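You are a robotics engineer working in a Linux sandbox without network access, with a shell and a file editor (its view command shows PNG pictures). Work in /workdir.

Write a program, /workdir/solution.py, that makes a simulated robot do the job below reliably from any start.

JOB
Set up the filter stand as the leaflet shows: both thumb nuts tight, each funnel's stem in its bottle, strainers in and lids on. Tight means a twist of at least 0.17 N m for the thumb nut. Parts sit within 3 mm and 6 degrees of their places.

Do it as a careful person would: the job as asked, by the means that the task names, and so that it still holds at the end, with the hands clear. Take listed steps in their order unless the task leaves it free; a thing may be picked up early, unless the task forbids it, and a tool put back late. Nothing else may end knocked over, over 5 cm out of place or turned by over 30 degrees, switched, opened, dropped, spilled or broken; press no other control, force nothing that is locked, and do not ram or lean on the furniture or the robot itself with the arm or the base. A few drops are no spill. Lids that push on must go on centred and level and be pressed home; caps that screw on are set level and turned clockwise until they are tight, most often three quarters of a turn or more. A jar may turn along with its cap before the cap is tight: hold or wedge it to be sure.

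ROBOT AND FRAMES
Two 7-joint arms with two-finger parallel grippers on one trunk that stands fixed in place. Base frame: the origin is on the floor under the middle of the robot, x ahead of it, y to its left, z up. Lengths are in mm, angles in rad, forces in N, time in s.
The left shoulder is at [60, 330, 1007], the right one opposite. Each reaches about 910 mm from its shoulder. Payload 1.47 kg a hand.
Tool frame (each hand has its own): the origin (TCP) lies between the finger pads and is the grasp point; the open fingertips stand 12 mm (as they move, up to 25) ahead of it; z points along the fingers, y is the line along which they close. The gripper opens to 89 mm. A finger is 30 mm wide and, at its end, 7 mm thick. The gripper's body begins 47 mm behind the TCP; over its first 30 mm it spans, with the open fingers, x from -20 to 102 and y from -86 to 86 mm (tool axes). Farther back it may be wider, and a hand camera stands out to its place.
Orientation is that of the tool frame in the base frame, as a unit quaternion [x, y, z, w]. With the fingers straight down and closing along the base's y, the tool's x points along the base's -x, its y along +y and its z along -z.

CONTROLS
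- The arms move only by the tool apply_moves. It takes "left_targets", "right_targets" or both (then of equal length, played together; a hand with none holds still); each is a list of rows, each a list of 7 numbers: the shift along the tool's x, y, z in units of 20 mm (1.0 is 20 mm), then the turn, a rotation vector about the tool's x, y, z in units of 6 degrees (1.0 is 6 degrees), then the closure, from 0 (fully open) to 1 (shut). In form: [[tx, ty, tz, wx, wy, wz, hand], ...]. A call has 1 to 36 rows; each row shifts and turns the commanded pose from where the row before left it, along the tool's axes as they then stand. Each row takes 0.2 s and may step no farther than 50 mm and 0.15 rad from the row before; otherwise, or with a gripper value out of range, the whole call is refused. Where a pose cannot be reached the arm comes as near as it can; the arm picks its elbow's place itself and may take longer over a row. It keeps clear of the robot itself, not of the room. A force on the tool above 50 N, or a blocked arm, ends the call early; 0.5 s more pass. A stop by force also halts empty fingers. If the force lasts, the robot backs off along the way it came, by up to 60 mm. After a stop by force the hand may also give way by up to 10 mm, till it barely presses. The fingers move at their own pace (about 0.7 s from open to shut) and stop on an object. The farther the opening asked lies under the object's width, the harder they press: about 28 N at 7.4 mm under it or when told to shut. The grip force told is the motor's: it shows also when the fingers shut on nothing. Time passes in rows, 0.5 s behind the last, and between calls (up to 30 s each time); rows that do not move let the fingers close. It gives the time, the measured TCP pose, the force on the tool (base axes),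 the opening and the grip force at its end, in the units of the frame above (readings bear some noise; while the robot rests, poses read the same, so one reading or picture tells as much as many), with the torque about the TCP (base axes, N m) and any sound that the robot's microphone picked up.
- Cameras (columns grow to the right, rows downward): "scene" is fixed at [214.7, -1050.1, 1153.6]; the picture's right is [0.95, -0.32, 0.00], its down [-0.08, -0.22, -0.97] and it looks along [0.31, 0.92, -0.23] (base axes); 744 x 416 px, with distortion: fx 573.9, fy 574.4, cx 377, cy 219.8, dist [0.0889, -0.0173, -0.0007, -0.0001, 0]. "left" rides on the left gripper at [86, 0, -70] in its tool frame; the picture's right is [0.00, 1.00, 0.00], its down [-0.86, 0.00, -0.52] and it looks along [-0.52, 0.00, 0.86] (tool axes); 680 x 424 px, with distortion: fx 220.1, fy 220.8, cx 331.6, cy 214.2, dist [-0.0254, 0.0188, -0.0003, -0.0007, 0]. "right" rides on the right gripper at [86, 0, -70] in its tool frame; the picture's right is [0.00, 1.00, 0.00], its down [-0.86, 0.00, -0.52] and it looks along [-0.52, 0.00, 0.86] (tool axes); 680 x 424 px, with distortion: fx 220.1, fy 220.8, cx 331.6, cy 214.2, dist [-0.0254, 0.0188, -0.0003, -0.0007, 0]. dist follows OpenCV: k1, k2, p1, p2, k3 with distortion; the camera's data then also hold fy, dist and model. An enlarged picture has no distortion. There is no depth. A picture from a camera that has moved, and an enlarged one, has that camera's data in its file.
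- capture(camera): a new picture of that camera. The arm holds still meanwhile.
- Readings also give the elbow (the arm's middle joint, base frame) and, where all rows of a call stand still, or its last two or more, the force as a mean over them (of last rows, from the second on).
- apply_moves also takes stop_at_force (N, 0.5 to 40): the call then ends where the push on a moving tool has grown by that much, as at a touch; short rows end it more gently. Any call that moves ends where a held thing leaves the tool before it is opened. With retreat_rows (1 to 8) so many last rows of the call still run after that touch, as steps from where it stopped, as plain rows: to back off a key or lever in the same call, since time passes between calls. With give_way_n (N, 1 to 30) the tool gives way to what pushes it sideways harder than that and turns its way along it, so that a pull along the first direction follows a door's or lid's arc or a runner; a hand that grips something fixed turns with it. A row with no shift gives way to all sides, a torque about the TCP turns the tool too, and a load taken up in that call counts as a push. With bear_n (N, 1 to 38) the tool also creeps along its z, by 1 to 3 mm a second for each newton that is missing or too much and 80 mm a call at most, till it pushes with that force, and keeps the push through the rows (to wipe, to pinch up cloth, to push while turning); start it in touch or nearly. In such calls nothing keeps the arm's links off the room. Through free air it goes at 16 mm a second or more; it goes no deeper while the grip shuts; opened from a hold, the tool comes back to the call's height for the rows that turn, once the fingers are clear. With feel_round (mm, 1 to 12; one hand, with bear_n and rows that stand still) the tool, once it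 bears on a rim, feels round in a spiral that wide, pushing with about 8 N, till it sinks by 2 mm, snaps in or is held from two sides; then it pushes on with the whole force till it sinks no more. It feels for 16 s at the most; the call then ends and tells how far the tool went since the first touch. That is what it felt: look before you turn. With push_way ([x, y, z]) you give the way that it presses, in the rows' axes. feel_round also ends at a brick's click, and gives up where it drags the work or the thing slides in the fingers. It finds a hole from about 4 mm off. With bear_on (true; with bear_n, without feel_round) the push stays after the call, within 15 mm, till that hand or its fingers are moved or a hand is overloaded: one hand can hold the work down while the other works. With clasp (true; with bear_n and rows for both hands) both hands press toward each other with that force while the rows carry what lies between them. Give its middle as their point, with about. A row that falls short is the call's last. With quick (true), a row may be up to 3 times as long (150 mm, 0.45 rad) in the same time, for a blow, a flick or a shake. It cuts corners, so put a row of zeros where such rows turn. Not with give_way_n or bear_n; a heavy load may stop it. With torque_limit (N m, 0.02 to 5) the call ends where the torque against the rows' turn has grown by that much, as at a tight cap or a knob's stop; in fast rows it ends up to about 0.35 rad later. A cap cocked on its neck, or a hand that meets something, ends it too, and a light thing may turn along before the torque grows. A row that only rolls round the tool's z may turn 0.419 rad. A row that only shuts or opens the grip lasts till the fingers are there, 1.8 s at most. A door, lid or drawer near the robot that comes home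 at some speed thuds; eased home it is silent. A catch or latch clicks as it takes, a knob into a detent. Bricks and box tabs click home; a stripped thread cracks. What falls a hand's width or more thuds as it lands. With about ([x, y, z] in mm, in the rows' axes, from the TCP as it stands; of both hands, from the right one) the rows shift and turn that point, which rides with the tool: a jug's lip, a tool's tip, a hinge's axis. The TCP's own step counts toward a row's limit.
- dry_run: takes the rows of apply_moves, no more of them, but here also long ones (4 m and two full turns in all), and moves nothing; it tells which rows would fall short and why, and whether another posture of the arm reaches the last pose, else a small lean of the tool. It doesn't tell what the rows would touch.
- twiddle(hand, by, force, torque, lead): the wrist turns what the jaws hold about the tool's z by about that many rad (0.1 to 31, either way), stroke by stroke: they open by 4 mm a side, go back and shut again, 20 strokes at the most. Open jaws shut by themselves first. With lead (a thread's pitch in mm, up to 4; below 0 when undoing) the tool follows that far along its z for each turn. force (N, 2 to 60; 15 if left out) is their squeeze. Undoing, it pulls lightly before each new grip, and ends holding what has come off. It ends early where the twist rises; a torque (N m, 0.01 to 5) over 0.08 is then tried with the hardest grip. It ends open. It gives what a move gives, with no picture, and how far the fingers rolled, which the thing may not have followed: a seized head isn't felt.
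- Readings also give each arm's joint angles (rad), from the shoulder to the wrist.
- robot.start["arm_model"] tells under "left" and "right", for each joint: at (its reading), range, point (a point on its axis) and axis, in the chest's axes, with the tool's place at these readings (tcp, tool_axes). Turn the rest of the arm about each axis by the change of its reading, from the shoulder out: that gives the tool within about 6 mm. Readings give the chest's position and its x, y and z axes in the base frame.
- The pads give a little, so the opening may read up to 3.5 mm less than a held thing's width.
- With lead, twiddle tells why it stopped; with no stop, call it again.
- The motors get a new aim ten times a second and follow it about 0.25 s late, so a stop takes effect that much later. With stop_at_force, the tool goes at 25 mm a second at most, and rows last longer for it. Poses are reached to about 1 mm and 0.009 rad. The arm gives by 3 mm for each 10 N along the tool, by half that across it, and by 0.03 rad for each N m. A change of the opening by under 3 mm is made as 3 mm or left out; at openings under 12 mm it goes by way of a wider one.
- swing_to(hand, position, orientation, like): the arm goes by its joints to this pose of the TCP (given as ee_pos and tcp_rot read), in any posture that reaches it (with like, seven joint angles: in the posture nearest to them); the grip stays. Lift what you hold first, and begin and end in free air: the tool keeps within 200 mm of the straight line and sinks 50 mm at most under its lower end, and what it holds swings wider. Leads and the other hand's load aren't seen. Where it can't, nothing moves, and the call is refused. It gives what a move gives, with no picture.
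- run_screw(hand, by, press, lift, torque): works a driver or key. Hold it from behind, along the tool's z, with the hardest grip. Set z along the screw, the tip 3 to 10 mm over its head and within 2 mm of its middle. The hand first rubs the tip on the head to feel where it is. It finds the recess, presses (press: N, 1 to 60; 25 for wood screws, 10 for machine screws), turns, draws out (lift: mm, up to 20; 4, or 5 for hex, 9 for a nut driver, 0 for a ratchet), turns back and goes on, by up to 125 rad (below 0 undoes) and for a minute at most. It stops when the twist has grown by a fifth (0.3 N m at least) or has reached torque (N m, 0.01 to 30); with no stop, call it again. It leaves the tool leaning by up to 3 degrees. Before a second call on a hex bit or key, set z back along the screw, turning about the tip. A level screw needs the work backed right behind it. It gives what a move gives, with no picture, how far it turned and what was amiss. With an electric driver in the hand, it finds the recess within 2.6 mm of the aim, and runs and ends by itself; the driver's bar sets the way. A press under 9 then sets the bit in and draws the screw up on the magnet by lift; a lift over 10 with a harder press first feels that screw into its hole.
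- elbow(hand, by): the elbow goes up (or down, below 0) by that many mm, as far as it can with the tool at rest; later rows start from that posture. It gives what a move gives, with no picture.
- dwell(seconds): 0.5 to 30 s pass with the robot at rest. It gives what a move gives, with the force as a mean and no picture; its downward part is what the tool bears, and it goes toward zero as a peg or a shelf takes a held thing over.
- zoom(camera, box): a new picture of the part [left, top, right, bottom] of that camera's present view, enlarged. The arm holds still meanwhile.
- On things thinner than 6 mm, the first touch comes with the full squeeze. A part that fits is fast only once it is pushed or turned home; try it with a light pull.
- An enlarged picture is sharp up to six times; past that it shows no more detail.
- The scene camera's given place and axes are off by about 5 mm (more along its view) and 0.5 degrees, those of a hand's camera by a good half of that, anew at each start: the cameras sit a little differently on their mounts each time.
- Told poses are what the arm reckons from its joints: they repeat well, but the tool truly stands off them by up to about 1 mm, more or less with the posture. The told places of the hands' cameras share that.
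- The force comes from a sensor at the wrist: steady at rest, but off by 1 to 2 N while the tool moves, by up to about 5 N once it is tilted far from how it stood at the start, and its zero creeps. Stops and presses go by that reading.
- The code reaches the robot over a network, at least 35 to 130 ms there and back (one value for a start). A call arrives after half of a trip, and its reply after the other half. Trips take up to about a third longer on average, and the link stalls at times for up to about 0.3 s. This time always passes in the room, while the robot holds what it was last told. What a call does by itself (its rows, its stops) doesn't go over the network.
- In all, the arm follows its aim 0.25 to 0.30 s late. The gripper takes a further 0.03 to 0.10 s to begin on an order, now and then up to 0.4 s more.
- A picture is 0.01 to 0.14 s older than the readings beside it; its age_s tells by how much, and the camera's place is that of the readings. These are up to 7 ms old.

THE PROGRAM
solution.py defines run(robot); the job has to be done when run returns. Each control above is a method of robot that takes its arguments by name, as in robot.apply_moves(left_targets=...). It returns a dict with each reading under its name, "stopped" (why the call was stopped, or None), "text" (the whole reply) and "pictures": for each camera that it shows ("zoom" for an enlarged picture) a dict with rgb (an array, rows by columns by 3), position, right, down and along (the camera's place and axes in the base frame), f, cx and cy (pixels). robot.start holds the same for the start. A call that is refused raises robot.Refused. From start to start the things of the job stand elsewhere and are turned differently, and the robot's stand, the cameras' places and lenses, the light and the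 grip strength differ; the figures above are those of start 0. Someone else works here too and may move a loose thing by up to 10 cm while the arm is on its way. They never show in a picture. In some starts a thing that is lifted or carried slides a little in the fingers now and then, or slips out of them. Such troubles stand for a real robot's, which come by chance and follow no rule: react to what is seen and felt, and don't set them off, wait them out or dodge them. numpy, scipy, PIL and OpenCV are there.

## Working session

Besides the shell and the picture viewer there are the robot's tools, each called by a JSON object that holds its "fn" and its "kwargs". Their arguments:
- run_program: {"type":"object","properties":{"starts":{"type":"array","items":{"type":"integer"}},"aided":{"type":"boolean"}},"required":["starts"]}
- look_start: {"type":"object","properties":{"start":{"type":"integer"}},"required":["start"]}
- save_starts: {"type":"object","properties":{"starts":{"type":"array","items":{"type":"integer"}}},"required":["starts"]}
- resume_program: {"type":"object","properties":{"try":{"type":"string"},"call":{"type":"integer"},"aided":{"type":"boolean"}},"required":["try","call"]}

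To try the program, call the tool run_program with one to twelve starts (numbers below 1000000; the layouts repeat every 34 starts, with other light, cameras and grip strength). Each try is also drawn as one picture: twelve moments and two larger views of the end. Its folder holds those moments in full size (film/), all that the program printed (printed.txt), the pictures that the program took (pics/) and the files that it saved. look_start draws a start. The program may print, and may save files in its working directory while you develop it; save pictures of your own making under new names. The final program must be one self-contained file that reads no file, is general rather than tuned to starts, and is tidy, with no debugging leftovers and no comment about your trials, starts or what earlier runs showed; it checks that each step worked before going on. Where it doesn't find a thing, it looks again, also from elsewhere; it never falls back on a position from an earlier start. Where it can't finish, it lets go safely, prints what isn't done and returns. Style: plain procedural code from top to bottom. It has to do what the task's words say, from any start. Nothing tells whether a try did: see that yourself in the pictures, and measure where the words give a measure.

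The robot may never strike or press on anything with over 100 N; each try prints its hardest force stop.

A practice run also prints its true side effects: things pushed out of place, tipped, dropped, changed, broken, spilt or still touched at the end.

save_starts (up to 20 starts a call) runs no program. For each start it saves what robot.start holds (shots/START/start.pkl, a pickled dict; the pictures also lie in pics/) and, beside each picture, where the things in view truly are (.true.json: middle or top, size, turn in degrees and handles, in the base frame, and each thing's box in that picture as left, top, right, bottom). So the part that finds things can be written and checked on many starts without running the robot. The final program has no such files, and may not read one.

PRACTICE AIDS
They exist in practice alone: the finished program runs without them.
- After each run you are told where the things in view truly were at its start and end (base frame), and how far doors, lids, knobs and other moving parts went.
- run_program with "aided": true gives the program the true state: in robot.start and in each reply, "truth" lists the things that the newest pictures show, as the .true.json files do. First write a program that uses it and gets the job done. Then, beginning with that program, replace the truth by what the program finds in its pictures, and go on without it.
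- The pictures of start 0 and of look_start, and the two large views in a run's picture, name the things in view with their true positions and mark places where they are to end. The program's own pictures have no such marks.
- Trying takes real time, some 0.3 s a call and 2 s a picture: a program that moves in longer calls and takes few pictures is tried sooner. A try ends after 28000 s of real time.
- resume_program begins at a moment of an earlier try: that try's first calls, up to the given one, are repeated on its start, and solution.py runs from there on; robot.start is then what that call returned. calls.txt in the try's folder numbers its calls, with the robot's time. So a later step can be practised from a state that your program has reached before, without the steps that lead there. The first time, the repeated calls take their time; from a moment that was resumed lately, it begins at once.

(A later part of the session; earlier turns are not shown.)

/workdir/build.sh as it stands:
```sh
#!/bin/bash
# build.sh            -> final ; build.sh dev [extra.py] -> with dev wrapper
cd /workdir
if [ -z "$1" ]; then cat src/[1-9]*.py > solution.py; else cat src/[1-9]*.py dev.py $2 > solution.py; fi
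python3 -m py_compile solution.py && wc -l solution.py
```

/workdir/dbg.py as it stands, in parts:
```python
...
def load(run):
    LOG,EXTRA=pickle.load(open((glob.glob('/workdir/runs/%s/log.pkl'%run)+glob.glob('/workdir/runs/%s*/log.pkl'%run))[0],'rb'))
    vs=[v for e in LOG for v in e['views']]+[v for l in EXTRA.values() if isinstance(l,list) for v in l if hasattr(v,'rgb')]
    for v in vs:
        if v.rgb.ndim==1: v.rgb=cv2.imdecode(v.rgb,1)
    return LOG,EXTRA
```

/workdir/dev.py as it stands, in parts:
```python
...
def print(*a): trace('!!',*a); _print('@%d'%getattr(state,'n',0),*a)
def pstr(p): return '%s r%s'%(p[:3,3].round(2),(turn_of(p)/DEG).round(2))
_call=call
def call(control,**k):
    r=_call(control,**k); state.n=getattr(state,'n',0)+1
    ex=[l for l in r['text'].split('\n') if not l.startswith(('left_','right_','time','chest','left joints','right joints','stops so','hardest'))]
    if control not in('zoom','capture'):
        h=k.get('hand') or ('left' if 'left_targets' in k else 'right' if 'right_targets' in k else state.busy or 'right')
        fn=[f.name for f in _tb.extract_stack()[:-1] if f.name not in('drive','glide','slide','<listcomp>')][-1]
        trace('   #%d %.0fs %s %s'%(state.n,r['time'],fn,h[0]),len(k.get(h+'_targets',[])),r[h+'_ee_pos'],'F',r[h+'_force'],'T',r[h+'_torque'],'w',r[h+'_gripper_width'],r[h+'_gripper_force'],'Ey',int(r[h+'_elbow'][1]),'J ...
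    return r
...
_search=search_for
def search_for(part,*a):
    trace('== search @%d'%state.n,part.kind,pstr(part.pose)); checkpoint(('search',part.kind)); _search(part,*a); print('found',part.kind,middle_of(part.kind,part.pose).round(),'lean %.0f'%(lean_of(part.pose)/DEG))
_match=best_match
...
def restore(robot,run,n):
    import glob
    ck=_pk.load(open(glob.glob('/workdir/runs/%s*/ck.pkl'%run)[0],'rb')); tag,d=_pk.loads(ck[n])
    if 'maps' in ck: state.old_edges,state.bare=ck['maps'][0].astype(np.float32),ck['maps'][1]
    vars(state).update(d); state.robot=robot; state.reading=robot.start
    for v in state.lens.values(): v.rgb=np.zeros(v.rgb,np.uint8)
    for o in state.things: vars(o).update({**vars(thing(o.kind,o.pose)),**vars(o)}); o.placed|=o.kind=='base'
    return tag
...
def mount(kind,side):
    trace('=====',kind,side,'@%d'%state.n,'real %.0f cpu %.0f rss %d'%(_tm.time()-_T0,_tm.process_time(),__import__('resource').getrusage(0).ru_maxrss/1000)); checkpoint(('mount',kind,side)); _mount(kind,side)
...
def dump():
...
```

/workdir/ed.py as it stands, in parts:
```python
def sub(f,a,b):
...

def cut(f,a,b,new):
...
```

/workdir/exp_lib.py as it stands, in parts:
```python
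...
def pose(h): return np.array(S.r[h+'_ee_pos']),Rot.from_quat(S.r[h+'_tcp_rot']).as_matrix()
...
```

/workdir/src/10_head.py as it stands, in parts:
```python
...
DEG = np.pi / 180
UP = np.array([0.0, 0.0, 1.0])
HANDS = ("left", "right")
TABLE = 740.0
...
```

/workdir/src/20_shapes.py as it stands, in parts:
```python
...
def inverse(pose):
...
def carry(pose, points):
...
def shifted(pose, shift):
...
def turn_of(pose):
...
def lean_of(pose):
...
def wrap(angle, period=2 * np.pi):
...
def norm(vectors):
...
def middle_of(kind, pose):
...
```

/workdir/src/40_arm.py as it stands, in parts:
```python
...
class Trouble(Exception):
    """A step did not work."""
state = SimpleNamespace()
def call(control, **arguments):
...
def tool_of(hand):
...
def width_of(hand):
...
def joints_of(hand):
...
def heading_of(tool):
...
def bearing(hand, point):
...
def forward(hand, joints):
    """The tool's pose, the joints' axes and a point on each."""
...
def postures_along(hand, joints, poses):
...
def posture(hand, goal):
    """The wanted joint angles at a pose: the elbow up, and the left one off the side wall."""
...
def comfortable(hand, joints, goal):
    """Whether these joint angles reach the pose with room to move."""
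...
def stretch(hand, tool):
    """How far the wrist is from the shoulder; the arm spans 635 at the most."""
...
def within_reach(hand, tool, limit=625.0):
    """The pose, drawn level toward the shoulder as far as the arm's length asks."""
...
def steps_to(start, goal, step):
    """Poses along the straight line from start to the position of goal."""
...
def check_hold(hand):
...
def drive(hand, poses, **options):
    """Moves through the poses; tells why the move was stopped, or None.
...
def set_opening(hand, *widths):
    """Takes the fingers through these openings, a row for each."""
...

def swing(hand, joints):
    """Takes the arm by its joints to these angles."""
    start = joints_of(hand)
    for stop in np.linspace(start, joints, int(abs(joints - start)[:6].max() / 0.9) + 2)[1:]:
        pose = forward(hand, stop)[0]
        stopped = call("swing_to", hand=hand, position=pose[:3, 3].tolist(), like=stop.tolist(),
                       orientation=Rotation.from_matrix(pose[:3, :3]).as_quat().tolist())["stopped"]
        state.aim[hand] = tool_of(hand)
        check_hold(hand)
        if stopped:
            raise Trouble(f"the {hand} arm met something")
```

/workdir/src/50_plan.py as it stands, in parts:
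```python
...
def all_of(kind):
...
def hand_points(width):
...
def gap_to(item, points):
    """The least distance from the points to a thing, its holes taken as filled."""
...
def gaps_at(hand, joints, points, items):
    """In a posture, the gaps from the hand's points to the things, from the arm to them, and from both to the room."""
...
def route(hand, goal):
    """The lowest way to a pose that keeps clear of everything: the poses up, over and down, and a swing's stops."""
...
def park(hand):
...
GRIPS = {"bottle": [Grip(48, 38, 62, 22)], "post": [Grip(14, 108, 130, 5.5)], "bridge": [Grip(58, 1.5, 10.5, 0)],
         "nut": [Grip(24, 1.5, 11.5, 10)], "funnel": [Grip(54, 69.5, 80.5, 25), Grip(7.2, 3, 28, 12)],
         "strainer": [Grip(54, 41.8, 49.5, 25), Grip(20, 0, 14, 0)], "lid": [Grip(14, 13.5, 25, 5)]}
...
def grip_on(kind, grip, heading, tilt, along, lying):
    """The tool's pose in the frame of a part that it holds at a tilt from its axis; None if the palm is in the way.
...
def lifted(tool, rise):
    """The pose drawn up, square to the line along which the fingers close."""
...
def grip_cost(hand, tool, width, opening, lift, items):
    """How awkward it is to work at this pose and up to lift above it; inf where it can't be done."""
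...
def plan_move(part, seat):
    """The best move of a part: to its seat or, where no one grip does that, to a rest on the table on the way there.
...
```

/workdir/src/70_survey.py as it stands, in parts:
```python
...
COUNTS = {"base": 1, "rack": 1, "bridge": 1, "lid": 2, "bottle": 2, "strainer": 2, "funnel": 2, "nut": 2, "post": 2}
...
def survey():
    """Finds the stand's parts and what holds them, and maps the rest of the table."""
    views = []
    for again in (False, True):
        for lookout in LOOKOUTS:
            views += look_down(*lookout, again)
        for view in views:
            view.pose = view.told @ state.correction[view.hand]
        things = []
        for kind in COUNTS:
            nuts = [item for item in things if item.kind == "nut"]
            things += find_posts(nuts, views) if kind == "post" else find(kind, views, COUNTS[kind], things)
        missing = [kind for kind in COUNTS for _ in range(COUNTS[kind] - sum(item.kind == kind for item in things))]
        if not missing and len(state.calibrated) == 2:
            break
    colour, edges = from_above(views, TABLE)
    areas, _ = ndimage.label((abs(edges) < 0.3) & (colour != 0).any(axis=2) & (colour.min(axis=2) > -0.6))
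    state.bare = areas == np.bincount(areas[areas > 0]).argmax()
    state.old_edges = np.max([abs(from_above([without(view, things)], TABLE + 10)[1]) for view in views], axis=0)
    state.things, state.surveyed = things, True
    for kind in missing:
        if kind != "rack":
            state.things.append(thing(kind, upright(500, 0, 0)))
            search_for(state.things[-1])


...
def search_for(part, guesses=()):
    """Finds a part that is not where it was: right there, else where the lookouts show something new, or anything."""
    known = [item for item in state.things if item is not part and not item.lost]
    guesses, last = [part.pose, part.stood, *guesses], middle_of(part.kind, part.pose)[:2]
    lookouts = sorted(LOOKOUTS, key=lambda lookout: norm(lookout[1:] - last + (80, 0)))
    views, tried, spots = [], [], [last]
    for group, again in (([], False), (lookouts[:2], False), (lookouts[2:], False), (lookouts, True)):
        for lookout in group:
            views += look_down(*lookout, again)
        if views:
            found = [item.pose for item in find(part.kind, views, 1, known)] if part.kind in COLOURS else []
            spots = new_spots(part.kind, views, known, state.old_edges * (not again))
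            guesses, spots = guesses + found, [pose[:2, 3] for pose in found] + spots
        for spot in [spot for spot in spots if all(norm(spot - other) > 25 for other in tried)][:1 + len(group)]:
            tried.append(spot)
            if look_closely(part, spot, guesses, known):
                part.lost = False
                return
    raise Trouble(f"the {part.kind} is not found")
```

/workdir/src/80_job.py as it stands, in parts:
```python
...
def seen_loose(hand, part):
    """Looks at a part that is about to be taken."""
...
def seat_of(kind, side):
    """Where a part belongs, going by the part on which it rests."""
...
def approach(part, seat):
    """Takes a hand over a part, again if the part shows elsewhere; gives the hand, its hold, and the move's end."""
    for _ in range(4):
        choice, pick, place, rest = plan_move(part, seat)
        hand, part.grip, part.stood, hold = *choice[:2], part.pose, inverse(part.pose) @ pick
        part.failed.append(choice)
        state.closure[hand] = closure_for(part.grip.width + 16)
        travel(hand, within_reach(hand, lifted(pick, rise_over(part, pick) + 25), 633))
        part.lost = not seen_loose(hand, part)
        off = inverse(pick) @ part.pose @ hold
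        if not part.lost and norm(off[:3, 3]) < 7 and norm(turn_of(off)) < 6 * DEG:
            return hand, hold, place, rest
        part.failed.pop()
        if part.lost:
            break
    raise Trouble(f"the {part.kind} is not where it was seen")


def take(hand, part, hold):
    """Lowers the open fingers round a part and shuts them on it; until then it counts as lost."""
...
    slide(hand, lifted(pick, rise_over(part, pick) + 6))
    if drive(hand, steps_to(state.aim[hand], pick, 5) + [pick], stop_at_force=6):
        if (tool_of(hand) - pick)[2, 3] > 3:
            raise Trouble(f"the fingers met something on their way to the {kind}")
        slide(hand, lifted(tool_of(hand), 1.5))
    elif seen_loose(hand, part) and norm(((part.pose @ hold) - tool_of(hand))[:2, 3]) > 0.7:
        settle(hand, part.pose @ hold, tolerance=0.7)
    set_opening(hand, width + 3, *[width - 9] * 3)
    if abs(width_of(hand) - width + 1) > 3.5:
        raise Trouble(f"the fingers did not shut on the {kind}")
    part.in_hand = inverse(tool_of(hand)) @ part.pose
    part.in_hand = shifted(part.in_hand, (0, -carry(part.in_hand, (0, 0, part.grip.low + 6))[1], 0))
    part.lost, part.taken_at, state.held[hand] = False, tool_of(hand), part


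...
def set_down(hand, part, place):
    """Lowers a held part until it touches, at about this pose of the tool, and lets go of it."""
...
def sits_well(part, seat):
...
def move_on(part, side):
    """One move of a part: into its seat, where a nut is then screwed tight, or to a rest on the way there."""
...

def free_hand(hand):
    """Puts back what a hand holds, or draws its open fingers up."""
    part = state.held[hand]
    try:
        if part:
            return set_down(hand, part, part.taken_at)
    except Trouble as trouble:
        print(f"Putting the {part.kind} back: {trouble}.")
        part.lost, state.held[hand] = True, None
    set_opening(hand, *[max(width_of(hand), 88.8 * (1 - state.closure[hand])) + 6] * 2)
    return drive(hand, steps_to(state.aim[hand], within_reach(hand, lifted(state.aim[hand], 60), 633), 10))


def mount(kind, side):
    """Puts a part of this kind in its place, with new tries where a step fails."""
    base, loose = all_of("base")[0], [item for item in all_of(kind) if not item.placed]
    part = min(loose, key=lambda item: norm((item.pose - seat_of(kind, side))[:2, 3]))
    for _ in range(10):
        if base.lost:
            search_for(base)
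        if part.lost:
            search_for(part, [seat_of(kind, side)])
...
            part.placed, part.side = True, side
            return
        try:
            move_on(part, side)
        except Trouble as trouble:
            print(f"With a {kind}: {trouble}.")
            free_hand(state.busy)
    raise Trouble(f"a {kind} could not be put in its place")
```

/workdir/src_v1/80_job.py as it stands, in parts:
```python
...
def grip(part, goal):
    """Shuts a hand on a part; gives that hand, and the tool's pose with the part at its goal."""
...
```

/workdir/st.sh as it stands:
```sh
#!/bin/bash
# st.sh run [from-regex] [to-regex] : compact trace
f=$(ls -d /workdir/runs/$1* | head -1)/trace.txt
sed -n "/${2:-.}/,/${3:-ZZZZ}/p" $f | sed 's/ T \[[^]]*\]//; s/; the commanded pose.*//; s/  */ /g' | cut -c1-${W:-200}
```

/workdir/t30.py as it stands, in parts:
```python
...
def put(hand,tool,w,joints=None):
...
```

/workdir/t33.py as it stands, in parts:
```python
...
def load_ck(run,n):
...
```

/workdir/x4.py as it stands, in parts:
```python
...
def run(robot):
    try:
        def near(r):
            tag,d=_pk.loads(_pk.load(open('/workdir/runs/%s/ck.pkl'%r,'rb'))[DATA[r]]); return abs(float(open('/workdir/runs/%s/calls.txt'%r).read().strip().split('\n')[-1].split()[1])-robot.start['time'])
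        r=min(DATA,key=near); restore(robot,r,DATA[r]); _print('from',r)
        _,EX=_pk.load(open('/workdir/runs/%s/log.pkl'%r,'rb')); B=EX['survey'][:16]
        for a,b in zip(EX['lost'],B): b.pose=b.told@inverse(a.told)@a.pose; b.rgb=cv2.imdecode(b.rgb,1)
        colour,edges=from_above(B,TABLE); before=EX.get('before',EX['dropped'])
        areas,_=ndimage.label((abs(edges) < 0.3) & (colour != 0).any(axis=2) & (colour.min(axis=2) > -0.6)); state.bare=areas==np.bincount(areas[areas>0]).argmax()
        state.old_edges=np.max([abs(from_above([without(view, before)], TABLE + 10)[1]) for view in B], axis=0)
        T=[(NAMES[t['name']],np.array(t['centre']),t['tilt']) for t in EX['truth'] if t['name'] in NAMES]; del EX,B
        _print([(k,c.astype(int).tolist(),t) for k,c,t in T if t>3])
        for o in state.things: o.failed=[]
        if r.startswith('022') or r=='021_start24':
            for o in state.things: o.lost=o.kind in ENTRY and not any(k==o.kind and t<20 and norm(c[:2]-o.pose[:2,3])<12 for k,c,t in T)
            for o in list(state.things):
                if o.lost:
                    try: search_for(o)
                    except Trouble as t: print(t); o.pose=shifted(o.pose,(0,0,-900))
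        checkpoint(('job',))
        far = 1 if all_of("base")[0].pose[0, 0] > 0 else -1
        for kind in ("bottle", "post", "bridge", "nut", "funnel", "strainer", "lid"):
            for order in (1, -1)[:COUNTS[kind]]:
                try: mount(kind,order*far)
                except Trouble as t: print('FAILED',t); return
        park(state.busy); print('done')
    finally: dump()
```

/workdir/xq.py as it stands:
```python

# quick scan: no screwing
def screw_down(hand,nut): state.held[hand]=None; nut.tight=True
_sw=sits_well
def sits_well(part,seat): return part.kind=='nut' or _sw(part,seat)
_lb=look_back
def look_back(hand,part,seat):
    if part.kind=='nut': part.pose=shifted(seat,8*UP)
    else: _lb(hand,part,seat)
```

```bash
cd /workdir && cat > t33c.py <<'EOF'
exec(open('t33.py').read().split("if __name__=='__main__':\n  load")[0])
load_ck('023',447); LOG,_=load('023'); part=min(all_of('funnel'),key=lambda p:norm(p.pose[:2,3]-(756,38))); part.pose=LOG[81]['result'][0]
items=[i for i in state.things if i is not part]; g=GRIPS['funnel'][1]
for hand in HANDS:
    for tilt in np.arange(-176,180,8):
        out=[]
        for h in np.arange(0,360,15):
            hold=grip_on('funnel',g,h*DEG,tilt*DEG,0,True)
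            if hold is None: continue
            tool=part.pose@hold
            if tool[2,2]>-0.5 or abs(tool[2,1])>0.6: continue
            c=grip_cost(hand,tool,7,23,18,items); pts=carry(tool,hand_points(23)); j=posture(hand,tool)
            gp={i.kind:int(gap_to(i,pts)) for i in items if gap_to(i,pts)<5}
            if stretch(hand,tool)<640: out.append('h%d s%.2f r%d roll%d z%d %s c%.1f %s %s'%(h,tool[2,1],stretch(hand,tool),wrap(heading_of(tool)-bearing(hand,tool[:3,3]))/DEG,pts[:,2].min()-TABLE,gp,c,comfortable(hand,j,tool),gaps_at(hand,j,hand_points(23),items).round()))
        if out: print(hand[0],tilt,' | '.join(out))
EOF
python3 t33c.py | cut -c1-330
```

```text
l -120 h210 s0.47 r637 roll91 z-36 {'rack': -5, 'strainer': -5} cinf True [ -6.  12. -17.]
l -112 h210 s0.47 r618 roll91 z-22 {'rack': -12, 'strainer': -4} cinf True [-12.  20.  -5.]
l -104 h210 s0.47 r602 roll91 z-16 {'rack': -11, 'strainer': -4} cinf True [-12.  35.   9.]
l -96 h210 s0.47 r589 roll92 z-15 {'rack': -13, 'strainer': -2} cinf True [-13.  45.  24.]
l -88 h195 s0.24 r631 roll86 z-7 {'rack': 3, 'strainer': 0} cinf True [-0. 41. 26.] | h210 s0.47 r577 roll92 z-11 {'rack': -12, 'strainer': -2} cinf True [-13.  31.  44.]
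l -80 h195 s0.24 r624 roll87 z-6 {'rack': 2} cinf True [ 3. 22. 40.] | h210 s0.47 r572 roll92 z-10 {'rack': -11, 'strainer': 4} cinf True [-12.  16.  45.]
l -72 h195 s0.24 r620 roll87 z-3 {'rack': 4, 'bridge': -2} cinf True [-3. 16. 45.] | h210 s0.47 r569 roll93 z-7 {'rack': -12, 'bridge': -1, 'post': 2} cinf True [-13.  -2.  48.]
l -64 h195 s0.24 r619 roll87 z-2 {'rack': 3, 'bridge': -2, 'nut': -3, 'post': -3} cinf True [-4.  6. 47.] | h210 s0.47 r569 roll93 z-5 {'rack': -7, 'bridge': -5, 'nut': 0, 'post': -4} cinf False [ -5. -27.  51.]
l -56 h195 s0.24 r620 roll87 z-3 {'bridge': -4, 'nut': -2, 'post': -4} cinf True [-5. -3. 48.] | h210 s0.47 r574 roll93 z-6 {'base': 4, 'rack': 3, 'bridge': -5, 'post': -3} cinf True [ -5. -36.  53.]
l 56 h15 s-0.24 r620 roll-92 z-3 {'bridge': -4, 'nut': -2, 'post': -4} cinf True [-5. -3. 48.] | h30 s-0.47 r574 roll-86 z-6 {'base': 4, 'rack': 3, 'bridge': -5, 'bottle': 2, 'post': -3} cinf True [ -5. -36.  53.]
l 64 h15 s-0.24 r619 roll-92 z-2 {'rack': 3, 'bridge': -2, 'nut': -3, 'post': -3} cinf True [-4.  6. 47.] | h30 s-0.47 r569 roll-86 z-5 {'rack': -7, 'bridge': -5, 'bottle': 3, 'nut': 0, 'post': -4} cinf False [ -5. -27.  51.]
l 72 h15 s-0.24 r620 roll-92 z-3 {'rack': 4, 'bridge': -2} cinf True [-3. 16. 45.] | h30 s-0.47 r569 roll-86 z-7 {'rack': -12, 'bridge': -1, 'bottle': 2, 'post': 2} cinf True [-13.  -2.  48.]
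l 80 h15 s-0.24 r624 roll-92 z-6 {'rack': 2} cinf True [ 3. 22. 43.] | h30 s-0.47 r572 roll-87 z-10 {'rack': -11, 'bottle': 4} cinf True [-12.  16.  45.]
l 88 h15 s-0.24 r631 roll-93 z-7 {'rack': 3} cinf True [ 3. 41. 39.] | h30 s-0.47 r577 roll-87 z-11 {'rack': -12} cinf True [-13.  31.  44.]
l 96 h30 s-0.47 r589 roll-87 z-15 {'rack': -13, 'strainer': -2} cinf True [-13.  45.  39.]
l 104 h30 s-0.47 r602 roll-88 z-16 {'rack': -11, 'strainer': -4} cinf True [-12.  35.  38.]
l 112 h30 s-0.47 r618 roll-88 z-15 {'rack': -12, 'strainer': -4} cinf True [-12.  20.  28.]
l 120 h30 s-0.47 r637 roll-88 z-15 {'rack': -5, 'strainer': -5} cinf True [-6. 12. 18.]
r -56 h210 s0.47 r618 roll42 z-6 {'base': 4, 'rack': 3, 'bridge': -5, 'post': -3} cinf True [ -5. -36.  52.]
r 56 h30 s-0.47 r618 roll-137 z-6 {'base': 4, 'rack': 3, 'bridge': -5, 'bottle': 2, 'post': -3} cinf True [ -5. -36.  52.]
```

```bash
cd /workdir && sed -i 's/Grip(7.2, 3, 28, 12)/Grip(7.2, 5, 28, 6)/' src/50_plan.py && python3 t33b.py 2>&1 | tail -30 | cut -c1-160
```

```text
('left', Grip(width=7.2, low=5, high=28, room=6), np.float64(1.3962634015954636), 0) [762.57  60.25 770.42] r[  95.   -149.57   26.96] [779.32 246.53 743.3 ] r[
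Thu Dec 24 16:42:33 2026    prof

         2847336 function calls (2847327 primitive calls) in 3.521 seconds

   Ordered by: cumulative time
   List reduced from 189 to 14 due to restriction <14>

   ncalls  tottime  percall  cumtime  percall filename:lineno(function)
        1    0.000    0.000    3.521    3.521 {built-in method builtins.exec}
        1    0.000    0.000    3.521    3.521 <string>:1(<module>)
        1    0.000    0.000    3.520    3.520 /workdir/src/50_plan.py:295(plan_move)
       58    0.047    0.001    3.350    0.058 /workdir/src/50_plan.py:252(grips_at)
     2160    0.047    0.000    1.354    0.001 /workdir/src/50_plan.py:197(grip_on)
    17952    0.046    0.000    1.304    0.000 /workdir/src/50_plan.py:230(grip_cost)
    15312    0.650    0.000    1.273    0.000 /workdir/src/50_plan.py:54(gap_to)
     2104    0.096    0.000    1.166    0.001 /workdir/src/50_plan.py:68(clearance)
     6528    0.219    0.000    0.774    0.000 /workdir/src/50_plan.py:23(box_points)
      103    0.001    0.000    0.380    0.004 /workdir/src/40_arm.py:93(posture)
      206    0.028    0.000    0.378    0.002 /workdir/src/40_arm.py:76(follow)
    82624    0.318    0.000    0.318    0.000 {method 'reduce' of 'numpy.ufunc' objects}
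```

```bash
cd /workdir && head -2 runs/023*/calls.txt; tail -1 runs/023*/calls.txt; cat > x5.py <<'EOF'

def run(robot):
    try:
        _print(restore(robot,*RESUME))
        for o in state.things: o.failed=[]
        far = 1 if all_of("base")[0].pose[0, 0] > 0 else -1
        for kind in ("bottle", "post", "bridge", "nut", "funnel", "strainer", "lid"):
            for order in (1, -1)[:COUNTS[kind]]:
                if any(o.placed and o.side==order*far for o in all_of(kind)): continue
                try: mount(kind,order*far)
                except Trouble as t: print('FAILED',t); return
            if kind==UNTIL: break
        park(state.busy); print('done')
    finally: dump()
EOF
cat > rs.sh <<'EOF'
#!/bin/bash
# rs.sh run n [until] [extras]: build a resume program
echo "RESUME=('$1',$2); UNTIL='${3:-lid}'" > /workdir/x0.py; /workdir/build.sh dev "${4-xq.py} x5.py x0.py"
EOF
chmod +x rs.sh; ./rs.sh 023 447 strainer
```

```text
1 1.2 s apply_moves
2 2.6 s swing_to
471 672.2 s apply_moves
1702 solution.py
```

{"fn": "resume_program", "kwargs": {"try": "023_start25", "call": 447}}

```text
start 25: the program ran to its end; ended at 708 s after 42 calls; force stops 0; side effects: none; picture: runs/024_start25/film.png
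truly, at the start (base frame, mm): filter stand base middle [647.0, -42.0, 752.0], turned -94.0 degrees; funnel bridge middle [494.0, -68.0, 756.0], turned -101.0 degrees; square post middle [722.0, -227.0, 831.0], turned -110.0 degrees; catch bottle middle [495.0, -371.0, 786.0], turned -37.0 degrees; plastic funnel middle [651.0, 224.0, 791.0], turned -87.0 degrees; cone strainer middle [783.0, 125.0, 765.0], turned -15.0 degrees; strainer lid middle [476.0, 240.0, 754.0], turned -100.0 degrees; square post middle [702.0, -283.0, 831.0], turned -110.0 degrees; catch bottle middle [782.0, -105.0, 786.0], turned 139.0 degrees; plastic funnel middle [760.0, 43.0, 781.0], turned -16.0 degrees; cone strainer middle [463.0, 123.0, 765.0], turned -142.0 degrees; strainer lid middle [468.0, 347.0, 754.0], turned -134.0 degrees; thumb nut middle [678.0, -211.0, 772.0], turned -110.0 degrees; thumb nut middle [657.0, -267.0, 772.0], turned -110.0 degrees; tube connector middle [507.0, -491.0, 746.0], turned 180.0 degrees; tube connector middle [470.0, -513.0, 746.0], turned 180.0 degrees
truly, at the end (base frame, mm): filter stand base middle [647.0, -42.0, 752.0], turned -94.0 degrees; funnel bridge middle [647.0, -41.0, 899.0], turned -94.0 degrees; square post middle [654.0, 46.0, 831.0], turned -94.0 degrees; catch bottle middle [645.0, -77.0, 804.0], turned 19.0 degrees; plastic funnel middle [651.0, 223.0, 791.0], turned -92.0 degrees; cone strainer middle [786.0, 127.0, 765.0], turned -15.0 degrees; strainer lid middle [476.0, 240.0, 754.0], turned -100.0 degrees; square post middle [641.0, -130.0, 831.0], turned -4.0 degrees; catch bottle middle [651.0, -5.0, 804.0], turned 161.0 degrees; plastic funnel middle [747.0, 34.0, 756.0], turned -19.0 degrees; cone strainer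 middle [464.0, 124.0, 765.0], turned -146.0 degrees; strainer lid middle [467.0, 348.0, 754.0], turned -135.0 degrees; thumb nut middle [654.0, 46.0, 919.0], turned -36.0 degrees; thumb nut middle [641.0, -130.0, 919.0], turned -88.0 degrees; tube connector middle [470.0, -513.0, 746.0], turned 180.0 degrees; tube connector middle [507.0, -491.0, 746.0], turned 180.0 degrees
('search', 'funnel')
@453 found funnel [756.  38. 757.] lean 71
@465 With a funnel: swing_to was refused (it found no way there; nothing moved).
@470 With a funnel: no grip reaches the funnel and its place.
@472 With a funnel: no grip reaches the funnel and its place.
@474 With a funnel: no grip reaches the funnel and its place.
@476 With a funnel: no grip reaches the funnel and its place.
@478 With a funnel: no grip reaches the funnel and its place.
@480 With a funnel: no grip reaches the funnel and its place.
@482 With a funnel: no grip reaches the funnel and its place.
@484 With a funnel: no grip reaches the funnel and its place.
@486 With a funnel: no grip reaches the funnel and its place.
@488 FAILED a funnel could not be put in its place
```

```bash
cd /workdir; W=230 ./st.sh 024 | head -40
```

```text
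===== funnel 1 @447 real 255 cpu 0 rss 97
== search @447 funnel [761.08 44.3 740. ] r[0. 0. 0.]
 #448 628s travel l 7 [659.8, -25.7, 1060.0] F [-1.4, -0.6, -0.9] w 88.8 0.1 Ey 200 J [ 1. 0.5 -0.6 1.4 0.2 0.9 0.2] 
 #450 629s travel l 2 [660.1, -25.5, 1059.7] F [-1.2, -0.6, -0.8] w 88.8 0.2 Ey 200 J [ 1. 0.5 -0.6 1.4 0.2 0.9 0.2] 
 #451 631s swing l 0 [659.7, 113.6, 1060.0] F [-1.1, -0.6, -0.8] w 88.8 0.0 Ey 282 J [ 0.5 0.2 -0.2 1.7 -0.1 0.8 0.2] 
 #452 632s travel l 2 [660.7, 114.7, 1059.7] F [-1.1, -0.7, -0.7] w 88.8 0.1 Ey 283 J [ 0.5 0.2 -0.2 1.7 -0.1 0.8 0.2] 
 match0 @453 funnel [761. 44.] s 0.32 (array([756., 38., 757.]), 71) 3s
!! found funnel [756. 38. 757.] lean 71
 grip left w 7 tilt 80 along 0 head -114 120 from [774.74 71.55 743.3 ] r[ 71.58 42.19 -101.29] rest [779.32 246.53 743.3 ] r[-72.17 41.67 102.11] 2.8s
 #454 640s travel l 2 [660.7, 114.7, 1059.7] F [-1.1, -0.6, -0.7] w 23.7 0.1 Ey 283 J [ 0.5 0.2 -0.2 1.7 -0.1 0.8 0.2] 
 #455 643s swing l 0 [744.1, 68.2, 949.5] F [-0.3, -0.1, -0.2] w 23.7 0.0 Ey 215 J [ 0.6 0.9 -0.5 0.9 0.7 1.2 -1.9] 
 #456 645s travel l 6 [744.6, 68.4, 849.6] F [-0.7, -0.2, -0.2] w 23.7 0.1 Ey 202 J [ 0.6 1. -0.5 1.1 0.7 1. -2. ] 
 fit1 @457 seen_loose funnel [770.9 68.8 743.3] r[ 71.53 42.23 -101.22] d [-3.8 -2.8 0. ] s 0.37 w 0.27
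 fit2 @457 seen_loose funnel [770.78 68.43 742.89] r[ 70.86 41.71 -101.71] d [-4. -3.1 -0.4] s 0.46 w 0.35
 #458 646s take l 2 [744.3, 63.3, 831.4] F [-0.4, -0.3, -0.4] w 23.7 0.1 Ey 199 J [ 0.6 1. -0.5 1.1 0.8 1. -2. ] 
 #459 650s take l 14 [758.5, 56.3, 770.8] F [-1.4, 0.0, 1.3] w 23.7 0.2 Ey 202 J [ 0.5 1.2 -0.4 1. 0.8 1. -2. ] 
 fit3 @460 seen_loose funnel [771.2 69.2 742.89] r[ 70.89 41.68 -101.76] d [0.4 0.8 0. ] s 0.48 w 0.37
 fit4 @460 seen_loose funnel [771.1 69.24 743.3 ] r[ 70.95 41.73 -101.68] d [0.3 0.8 0.4] s 0.49 w 0.39
 #461 651s settle l 2 [758.7, 56.4, 770.7] F [-2.1, -1.0, 2.4] w 23.7 0.2 Ey 202 J [ 0.5 1.2 -0.4 0.9 0.8 1. -2. ] 
 #462 652s settle l 2 [758.9, 58.1, 770.7] F [-0.9, -1.9, 2.1] w 23.7 0.0 Ey 202 J [ 0.5 1.2 -0.4 1. 0.8 1. -2. ] 
 #463 654s set_opening l 4 [758.7, 57.9, 770.0] F [-0.5, -0.2, -0.2] w 7.8 28.0 Ey 202 J [ 0.5 1.2 -0.4 0.9 0.8 1. -2. ] 
 #464 655s move_on l 3 [759.5, 58.8, 787.5] F [-0.7, 0.2, -0.5] w 7.8 27.8 Ey 203 J [ 0.5 1.1 -0.4 0.9 0.7 1. -2. ] 
 #465 657s travel l 7 [753.1, 60.2, 916.8] F [-0.4, -0.5, -0.3] w 7.8 27.5 Ey 215 J [ 0.5 1. -0.5 0.9 0.7 1.2 -1.9] 
!! With a funnel: swing_to was refused (it found no way there; nothing moved).
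 #466 660s travel l 6 [758.0, 58.2, 797.0] F [-0.7, -0.1, -0.2] w 7.8 28.2 Ey 201 J [ 0.6 1.1 -0.5 1. 0.8 1. -2. ] 
 #467 664s set_down l 13 [758.1, 57.4, 769.2] F [-0.8, -0.2, 0.1] w 7.8 27.7 Ey 200 J [ 0.5 1.2 -0.5 1. 0.8 1. -2. ] ["stopped in row 12 (left hand): the force on the tool changed by as much as was asked
 #468 664s let_go l 2 [758.1, 57.4, 769.2] F [-1.1, -0.3, 0.0] w 7.8 28.4 Ey 200 J [ 0.5 1.2 -0.5 1. 0.8 1. -2. ] 
 #469 666s set_opening l 3 [757.9, 57.2, 769.9] F [-0.4, -0.4, 1.0] w 15.9 0.0 Ey 200 J [ 0.5 1.2 -0.5 1. 0.8 1. -2. ] 
 #470 668s let_go l 8 [744.2, 63.7, 831.3] F [-0.6, -0.5, -0.2] w 15.9 0.1 Ey 201 J [ 0.6 1. -0.5 1.1 0.7 1. -2. ] 
!! With a funnel: no grip reaches the funnel and its place.
 #471 670s set_opening l 2 [744.2, 63.5, 831.1] F [-0.6, -0.5, -0.4] w 21.8 0.0 Ey 201 J [ 0.6 1. -0.5 1.1 0.7 1. -2. ] 
 #472 672s free_hand l 7 [730.3, 68.5, 890.6] F [-0.6, -0.2, -0.8] w 21.8 0.0 Ey 206 J [ 0.6 0.9 -0.5 1.2 0.7 1.1 -2. ] 
!! With a funnel: no grip reaches the funnel and its place.
 #473 674s set_opening l 2 [730.5, 68.5, 890.7] F [-0.5, -0.2, -0.6] w 28.1 0.2 Ey 206 J [ 0.6 0.9 -0.5 1.2 0.7 1.1 -2. ] 
 #474 676s free_hand l 7 [716.6, 74.9, 952.0] F [-0.7, -0.4, -0.2] w 28.1 0.1 Ey 213 J [ 0.6 0.8 -0.6 1.2 0.7 1.2 -2. ] 
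!! With a funnel: no grip reaches the funnel and its place.
 #475 678s set_opening l 2 [716.7, 74.8, 951.3] F [-0.7, -0.4, -0.4] w 34.0 0.0 Ey 213 J [ 0.6 0.8 -0.6 1.2 0.7 1.2 -2. ] 
 #476 680s free_hand l 7 [702.8, 81.2, 1010.8] F [-0.8, -0.2, -0.4] w 34.0 0.2 Ey 223 J [ 0.6 0.7 -0.6 1.1 0.6 1.3 -1.9] 
!! With a funnel: no grip reaches the funnel and its place.
 #477 683s set_opening l 2 [702.7, 81.3, 1011.9] F [-0.7, -0.2, -0.2] w 40.0 0.0 Ey 224 J [ 0.6 0.7 -0.6 1.1 0.6 1.3 -1.9] 
```

```bash
cd /workdir && sed -n 466,468p runs/024*/calls.txt; cat > t33d.py <<'EOF'
exec(open('t33.py').read().split("if __name__=='__main__':\n  load")[0])
load_ck('023',447); LOG,_=load('024'); part=min(all_of('funnel'),key=lambda p:norm(p.pose[:2,3]-(756,38))); part.pose=LOG[0]['result'][0]
ch,pick,place,rest=plan_move(part,seat_of('funnel',1)); part.grip=ch[1]; state.reading={}
put('left',shifted(pick,18*UP),7.8); part.in_hand=inverse(pick)@part.pose; state.held['left']=part
up,over,down,stops=route('left',within_reach('left',shifted(place,28*UP),633))
q0=postures_along('left',joints_of('left'),up)[-1]; print(q0,stops,state.model['left']['range'])
for q in np.linspace(q0,stops[0],9): print(q.round(2),pstr(forward('left',q)[0]),stretch('left',forward('left',q)[0]))
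EOF
python3 t33d.py
```

```text
466 660.4 s apply_moves
467 663.5 s apply_moves
468 664.5 s apply_moves
[ 0.55915771  0.97752806 -0.55517173  0.87536945  0.7153708   1.20977886 -1.94344017] [array([ 0.30923966,  0.83844988, -0.54408977,  1.11505955,  0.76756961,  1.19591597,  1.78316268])] [[-3.05433, 3.05433], [-2.02458, 2.05949], [-3.05433, 3.05433], [-0.05236, 3.15905], [-3.05433, 3.05433], [-1.65806, 3.10669], [-3.05433, 3.05433]]
[ 0.56  0.98 -0.56  0.88  0.72  1.21 -1.94] [754.79  63.12 916.39] r[  95.05 -149.55   26.96] 627.9936065111243
[ 0.53  0.96 -0.55  0.91  0.72  1.21 -1.48] [760.14  89.35 916.62] r[ 126.75 -117.61   25.46] 625.4387213030047
[ 0.5   0.94 -0.55  0.94  0.73  1.21 -1.01] [764.33 115.53 916.78] r[149.05 -79.77  22.39] 622.7328327397274
[ 0.47  0.93 -0.55  0.97  0.73  1.2  -0.55] [767.4  141.6  916.88] r[161.26 -38.59  17.99] 619.8785756700721
[ 0.43  0.91 -0.55  1.    0.74  1.2  -0.08] [769.36 167.53 916.91] r[163.27   3.53  12.53] 616.8785800540516
[ 0.4   0.89 -0.55  1.03  0.75  1.2   0.39] [770.22 193.25 916.88] r[155.43  44.37   6.27] 613.7349983858368
[ 0.37  0.87 -0.55  1.06  0.75  1.2   0.85] [770.02 218.71 916.78] r[138.42  81.94  -0.48] 610.449147718893
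[ 0.34  0.86 -0.55  1.09  0.76  1.2   1.32] [768.78 243.88 916.62] r[113.21 114.46  -7.44] 607.0213462449095
[ 0.31  0.84 -0.54  1.12  0.77  1.2   1.78] [766.52 268.71 916.39] r[ 81.04 140.36 -14.29] 603.4509811251697
```

```bash
cd /workdir && python3 - <<'EOF'
from ed import *
f='src/40_arm.py'
cut(f,'def swing(hand, joints):',None,'''def swing(hand, joints):
    """Takes the arm by its joints to these angles; where that is refused, by rows along the same way."""
    start = joints_of(hand)
    pieces = int((abs(joints - start) / np.r_[[0.9] * 6, 1.5]).max()) + 1
    for begin, end in itertools.pairwise(np.linspace(start, joints, pieces + 1)):
        pose = forward(hand, end)[0]
        try:
            stopped = call("swing_to", hand=hand, position=pose[:3, 3].tolist(), like=end.tolist(),
                           orientation=Rotation.from_matrix(pose[:3, :3]).as_quat().tolist())["stopped"]
        except Trouble:
            stopped = drive(hand, [forward(hand, angles)[0] for angles in np.linspace(begin, end, 36)])
        state.aim[hand] = tool_of(hand)
        check_hold(hand)
        if stopped:
            raise Trouble(f"the {hand} arm met something")
''')
sub(f,'for begin, end in','for last, stop in'); sub(f,'forward(hand, end)[0]','forward(hand, stop)[0]'); sub(f,'like=end.tolist()','like=stop.tolist()'); sub(f,'np.linspace(begin, end, 36)','np.linspace(last, stop, 36)')
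f='src/70_survey.py'
sub(f,'''                part.lost = False
                return
    raise Trouble(f"the {part.kind} is not found")''','''                part.lost = False
                return True
    print(f"A {part.kind} is not found.")
    return False''')
sub(f,'''            search_for(state.things[-1])''','''            if not search_for(state.things[-1]):
                raise Trouble("a part is missing")''')
sub(f,'''    """Finds a part that is not where it was: right there, else where the lookouts show something new, or anything."""''','''    """Seeks a part where it was last, then where the lookouts show anything new; tells whether it was found."""''')
f='src/80_job.py'
sub(f,'''        choice, pick, place, rest = plan_move(part, seat)
        hand, part.grip, part.stood, hold = *choice[:2], part.pose, inverse(part.pose) @ pick
''','''        part.stood, part.lost = part.pose, True
        choice, pick, place, rest = plan_move(part, seat)
        hand, part.grip, hold = *choice[:2], inverse(part.pose) @ pick
''')
sub(f,'''        part.lost = not seen_loose(hand, part)
        off = inverse(pick) @ part.pose @ hold
        if not part.lost and norm(off[:3, 3]) < 7 and norm(turn_of(off)) < 6 * DEG:
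            return hand, hold, place, rest
        part.failed.pop()
        if part.lost:
            break
''','''        seen = seen_loose(hand, part)
        off = inverse(pick) @ part.pose @ hold
        if seen and norm(off[:3, 3]) < 7 and norm(turn_of(off)) < 6 * DEG:
            return hand, hold, place, rest
        if not seen:
            break
        part.failed.pop()
''')
sub(f,'''    """Takes a hand over a part, again if the part shows elsewhere; gives the hand, its hold, and the move's end."""''','''    """Takes a hand over a part, again if the part shows elsewhere; gives the hand, its hold, and the move's end.

    From here on the part counts as lost until it is held, so that it is sought anew after any trouble.
    """''')
sub(f,'''shuts them on it; until then it counts as lost."""
    kind, width, pick, part.lost = part.kind, part.grip.width, part.pose @ hold, True''','''shuts them on it."""
    kind, width, pick = part.kind, part.grip.width, part.pose @ hold''')
cut(f,'def free_hand(hand):',None,'''def free_hand(hand):
    """Puts back what a hand holds, or draws its open fingers up."""
    part = state.held[hand]
    if part:
        try:
            set_down(hand, part, part.taken_at)
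        except Trouble as trouble:
            print(f"Putting the {part.kind} back: {trouble}.")
            part.pose, part.lost, state.held[hand] = tool_of(hand) @ part.in_hand, True, None
    if tool_of(hand)[2, 3] < TABLE + 280:
        set_opening(hand, *[max(width_of(hand), 88.8 * (1 - state.closure[hand])) + 6] * 2)
        drive(hand, steps_to(state.aim[hand], within_reach(hand, lifted(state.aim[hand], 60), 633), 10))


def mount(kind, side):
    """Puts a part of this kind in its place, with new tries where a step fails."""
    base, loose = all_of("base")[0], [item for item in all_of(kind) if not item.placed]
    part = min(loose, key=lambda item: norm((item.pose - seat_of(kind, side))[:2, 3]))
    for _ in range(10):
        try:
            if base.lost and not search_for(base) or part.lost and not search_for(part, [seat_of(kind, side)]):
                break
            if (part.tight or kind != "nut") and sits_well(part, seat_of(kind, side)):
                part.placed, part.side = True, side
                return
            move_on(part, side)
        except Trouble as trouble:
            print(f"With a {kind}: {trouble}.")
            free_hand(state.busy)
    raise Trouble(f"a {kind} could not be put in its place")
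''')
sub('dev.py',"_search(part,*a); print('found',part.kind,middle_of(part.kind,part.pose).round(),'lean %.0f'%(lean_of(part.pose)/DEG))","r=_search(part,*a); r and print('found',part.kind,middle_of(part.kind,part.pose).round(),'lean %.0f'%(lean_of(part.pose)/DEG)); return r")
sub('dev.py',"    r=_call(control,**k); state.n","""    try: r=_call(control,**k)
    except Trouble as t: print('REFUSED',t,np.round(k.get('like',0),2),joints_of(k.get('hand',state.busy))); raise
    state.n""")
sub('x4.py',"""                    try: search_for(o)
                    except Trouble as t: print(t); o.pose=shifted(o.pose,(0,0,-900))""","""                    if not search_for(o): o.pose=shifted(o.pose,(0,0,-900))""")
EOF
./build.sh; python3 lint.py; ./rs.sh 023 447 strainer
```

```text
1601 solution.py
1712 solution.py
```

{"fn": "resume_program", "kwargs": {"try": "023_start25", "call": 447}}

```text
start 25: the program crashed; ended at 714 s after 53 calls; force stops 0; side effects: none; picture: runs/025_start25/film.png
truly, at the start (base frame, mm): filter stand base middle [647.0, -42.0, 752.0], turned -94.0 degrees; funnel bridge middle [494.0, -68.0, 756.0], turned -101.0 degrees; square post middle [722.0, -227.0, 831.0], turned -110.0 degrees; catch bottle middle [495.0, -371.0, 786.0], turned -37.0 degrees; plastic funnel middle [651.0, 224.0, 791.0], turned -87.0 degrees; cone strainer middle [783.0, 125.0, 765.0], turned -15.0 degrees; strainer lid middle [476.0, 240.0, 754.0], turned -100.0 degrees; square post middle [702.0, -283.0, 831.0], turned -110.0 degrees; catch bottle middle [782.0, -105.0, 786.0], turned 139.0 degrees; plastic funnel middle [760.0, 43.0, 781.0], turned -16.0 degrees; cone strainer middle [463.0, 123.0, 765.0], turned -142.0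 degrees; strainer lid middle [468.0, 347.0, 754.0], turned -134.0 degrees; thumb nut middle [678.0, -211.0, 772.0], turned -110.0 degrees; thumb nut middle [657.0, -267.0, 772.0], turned -110.0 degrees; tube connector middle [507.0, -491.0, 746.0], turned 180.0 degrees; tube connector middle [470.0, -513.0, 746.0], turned 180.0 degrees
truly, at the end (base frame, mm): filter stand base middle [647.0, -42.0, 752.0], turned -94.0 degrees; funnel bridge middle [647.0, -41.0, 899.0], turned -94.0 degrees; square post middle [654.0, 46.0, 831.0], turned -94.0 degrees; catch bottle middle [645.0, -77.0, 804.0], turned 19.0 degrees; plastic funnel middle [651.0, 223.0, 791.0], turned -92.0 degrees; cone strainer middle [786.0, 127.0, 765.0], turned -15.0 degrees; strainer lid middle [476.0, 240.0, 754.0], turned -100.0 degrees; square post middle [641.0, -130.0, 831.0], turned -4.0 degrees; catch bottle middle [651.0, -5.0, 804.0], turned 161.0 degrees; plastic funnel middle [651.0, -7.0, 878.0], turned 11.0 degrees; cone strainer middle [464.0, 124.0, 765.0], turned -146.0 degrees; strainer lid middle [467.0, 348.0, 754.0], turned -135.0 degrees; thumb nut middle [654.0, 46.0, 919.0], turned -36.0 degrees; thumb nut middle [641.0, -130.0, 919.0], turned -88.0 degrees; funnel rack middle [613.0, 182.0, 779.0], turned -87.0 degrees; bridge rest middle [494.0, -68.0, 745.0], turned -101.0 degrees
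('search', 'funnel')
@453 found funnel [756.  38. 757.] lean 70
Traceback (most recent call last):
  File "solution.py", line 1707, in run
    try: mount(kind,order*far)
         ~~~~~^^^^^^^^^^^^^^^^
  File "solution.py", line 1676, in mount
    trace('=====',kind,side,'@%d'%state.n,'real %.0f cpu %.0f rss %d'%(_tm.time()-_T0,_tm.process_time(),__import__('resource').getrusage(0).ru_maxrss/1000)); checkpoint(('mount',kind,side)); _mount(kind,side)
                                                                                                                                                               ~~~~~~~~~~^^^^^^^^^^^^^^^^^^^^^
  File "solution.py", line 1664, in checkpoint
    CK[state.n]=_pk.dumps((tag,d))
                ~~~~~~~~~^^^^^^^^^
_pickle.PicklingError: Can't pickle <class '<run_path>.Grip'>: import of module '<run_path>' failed
```

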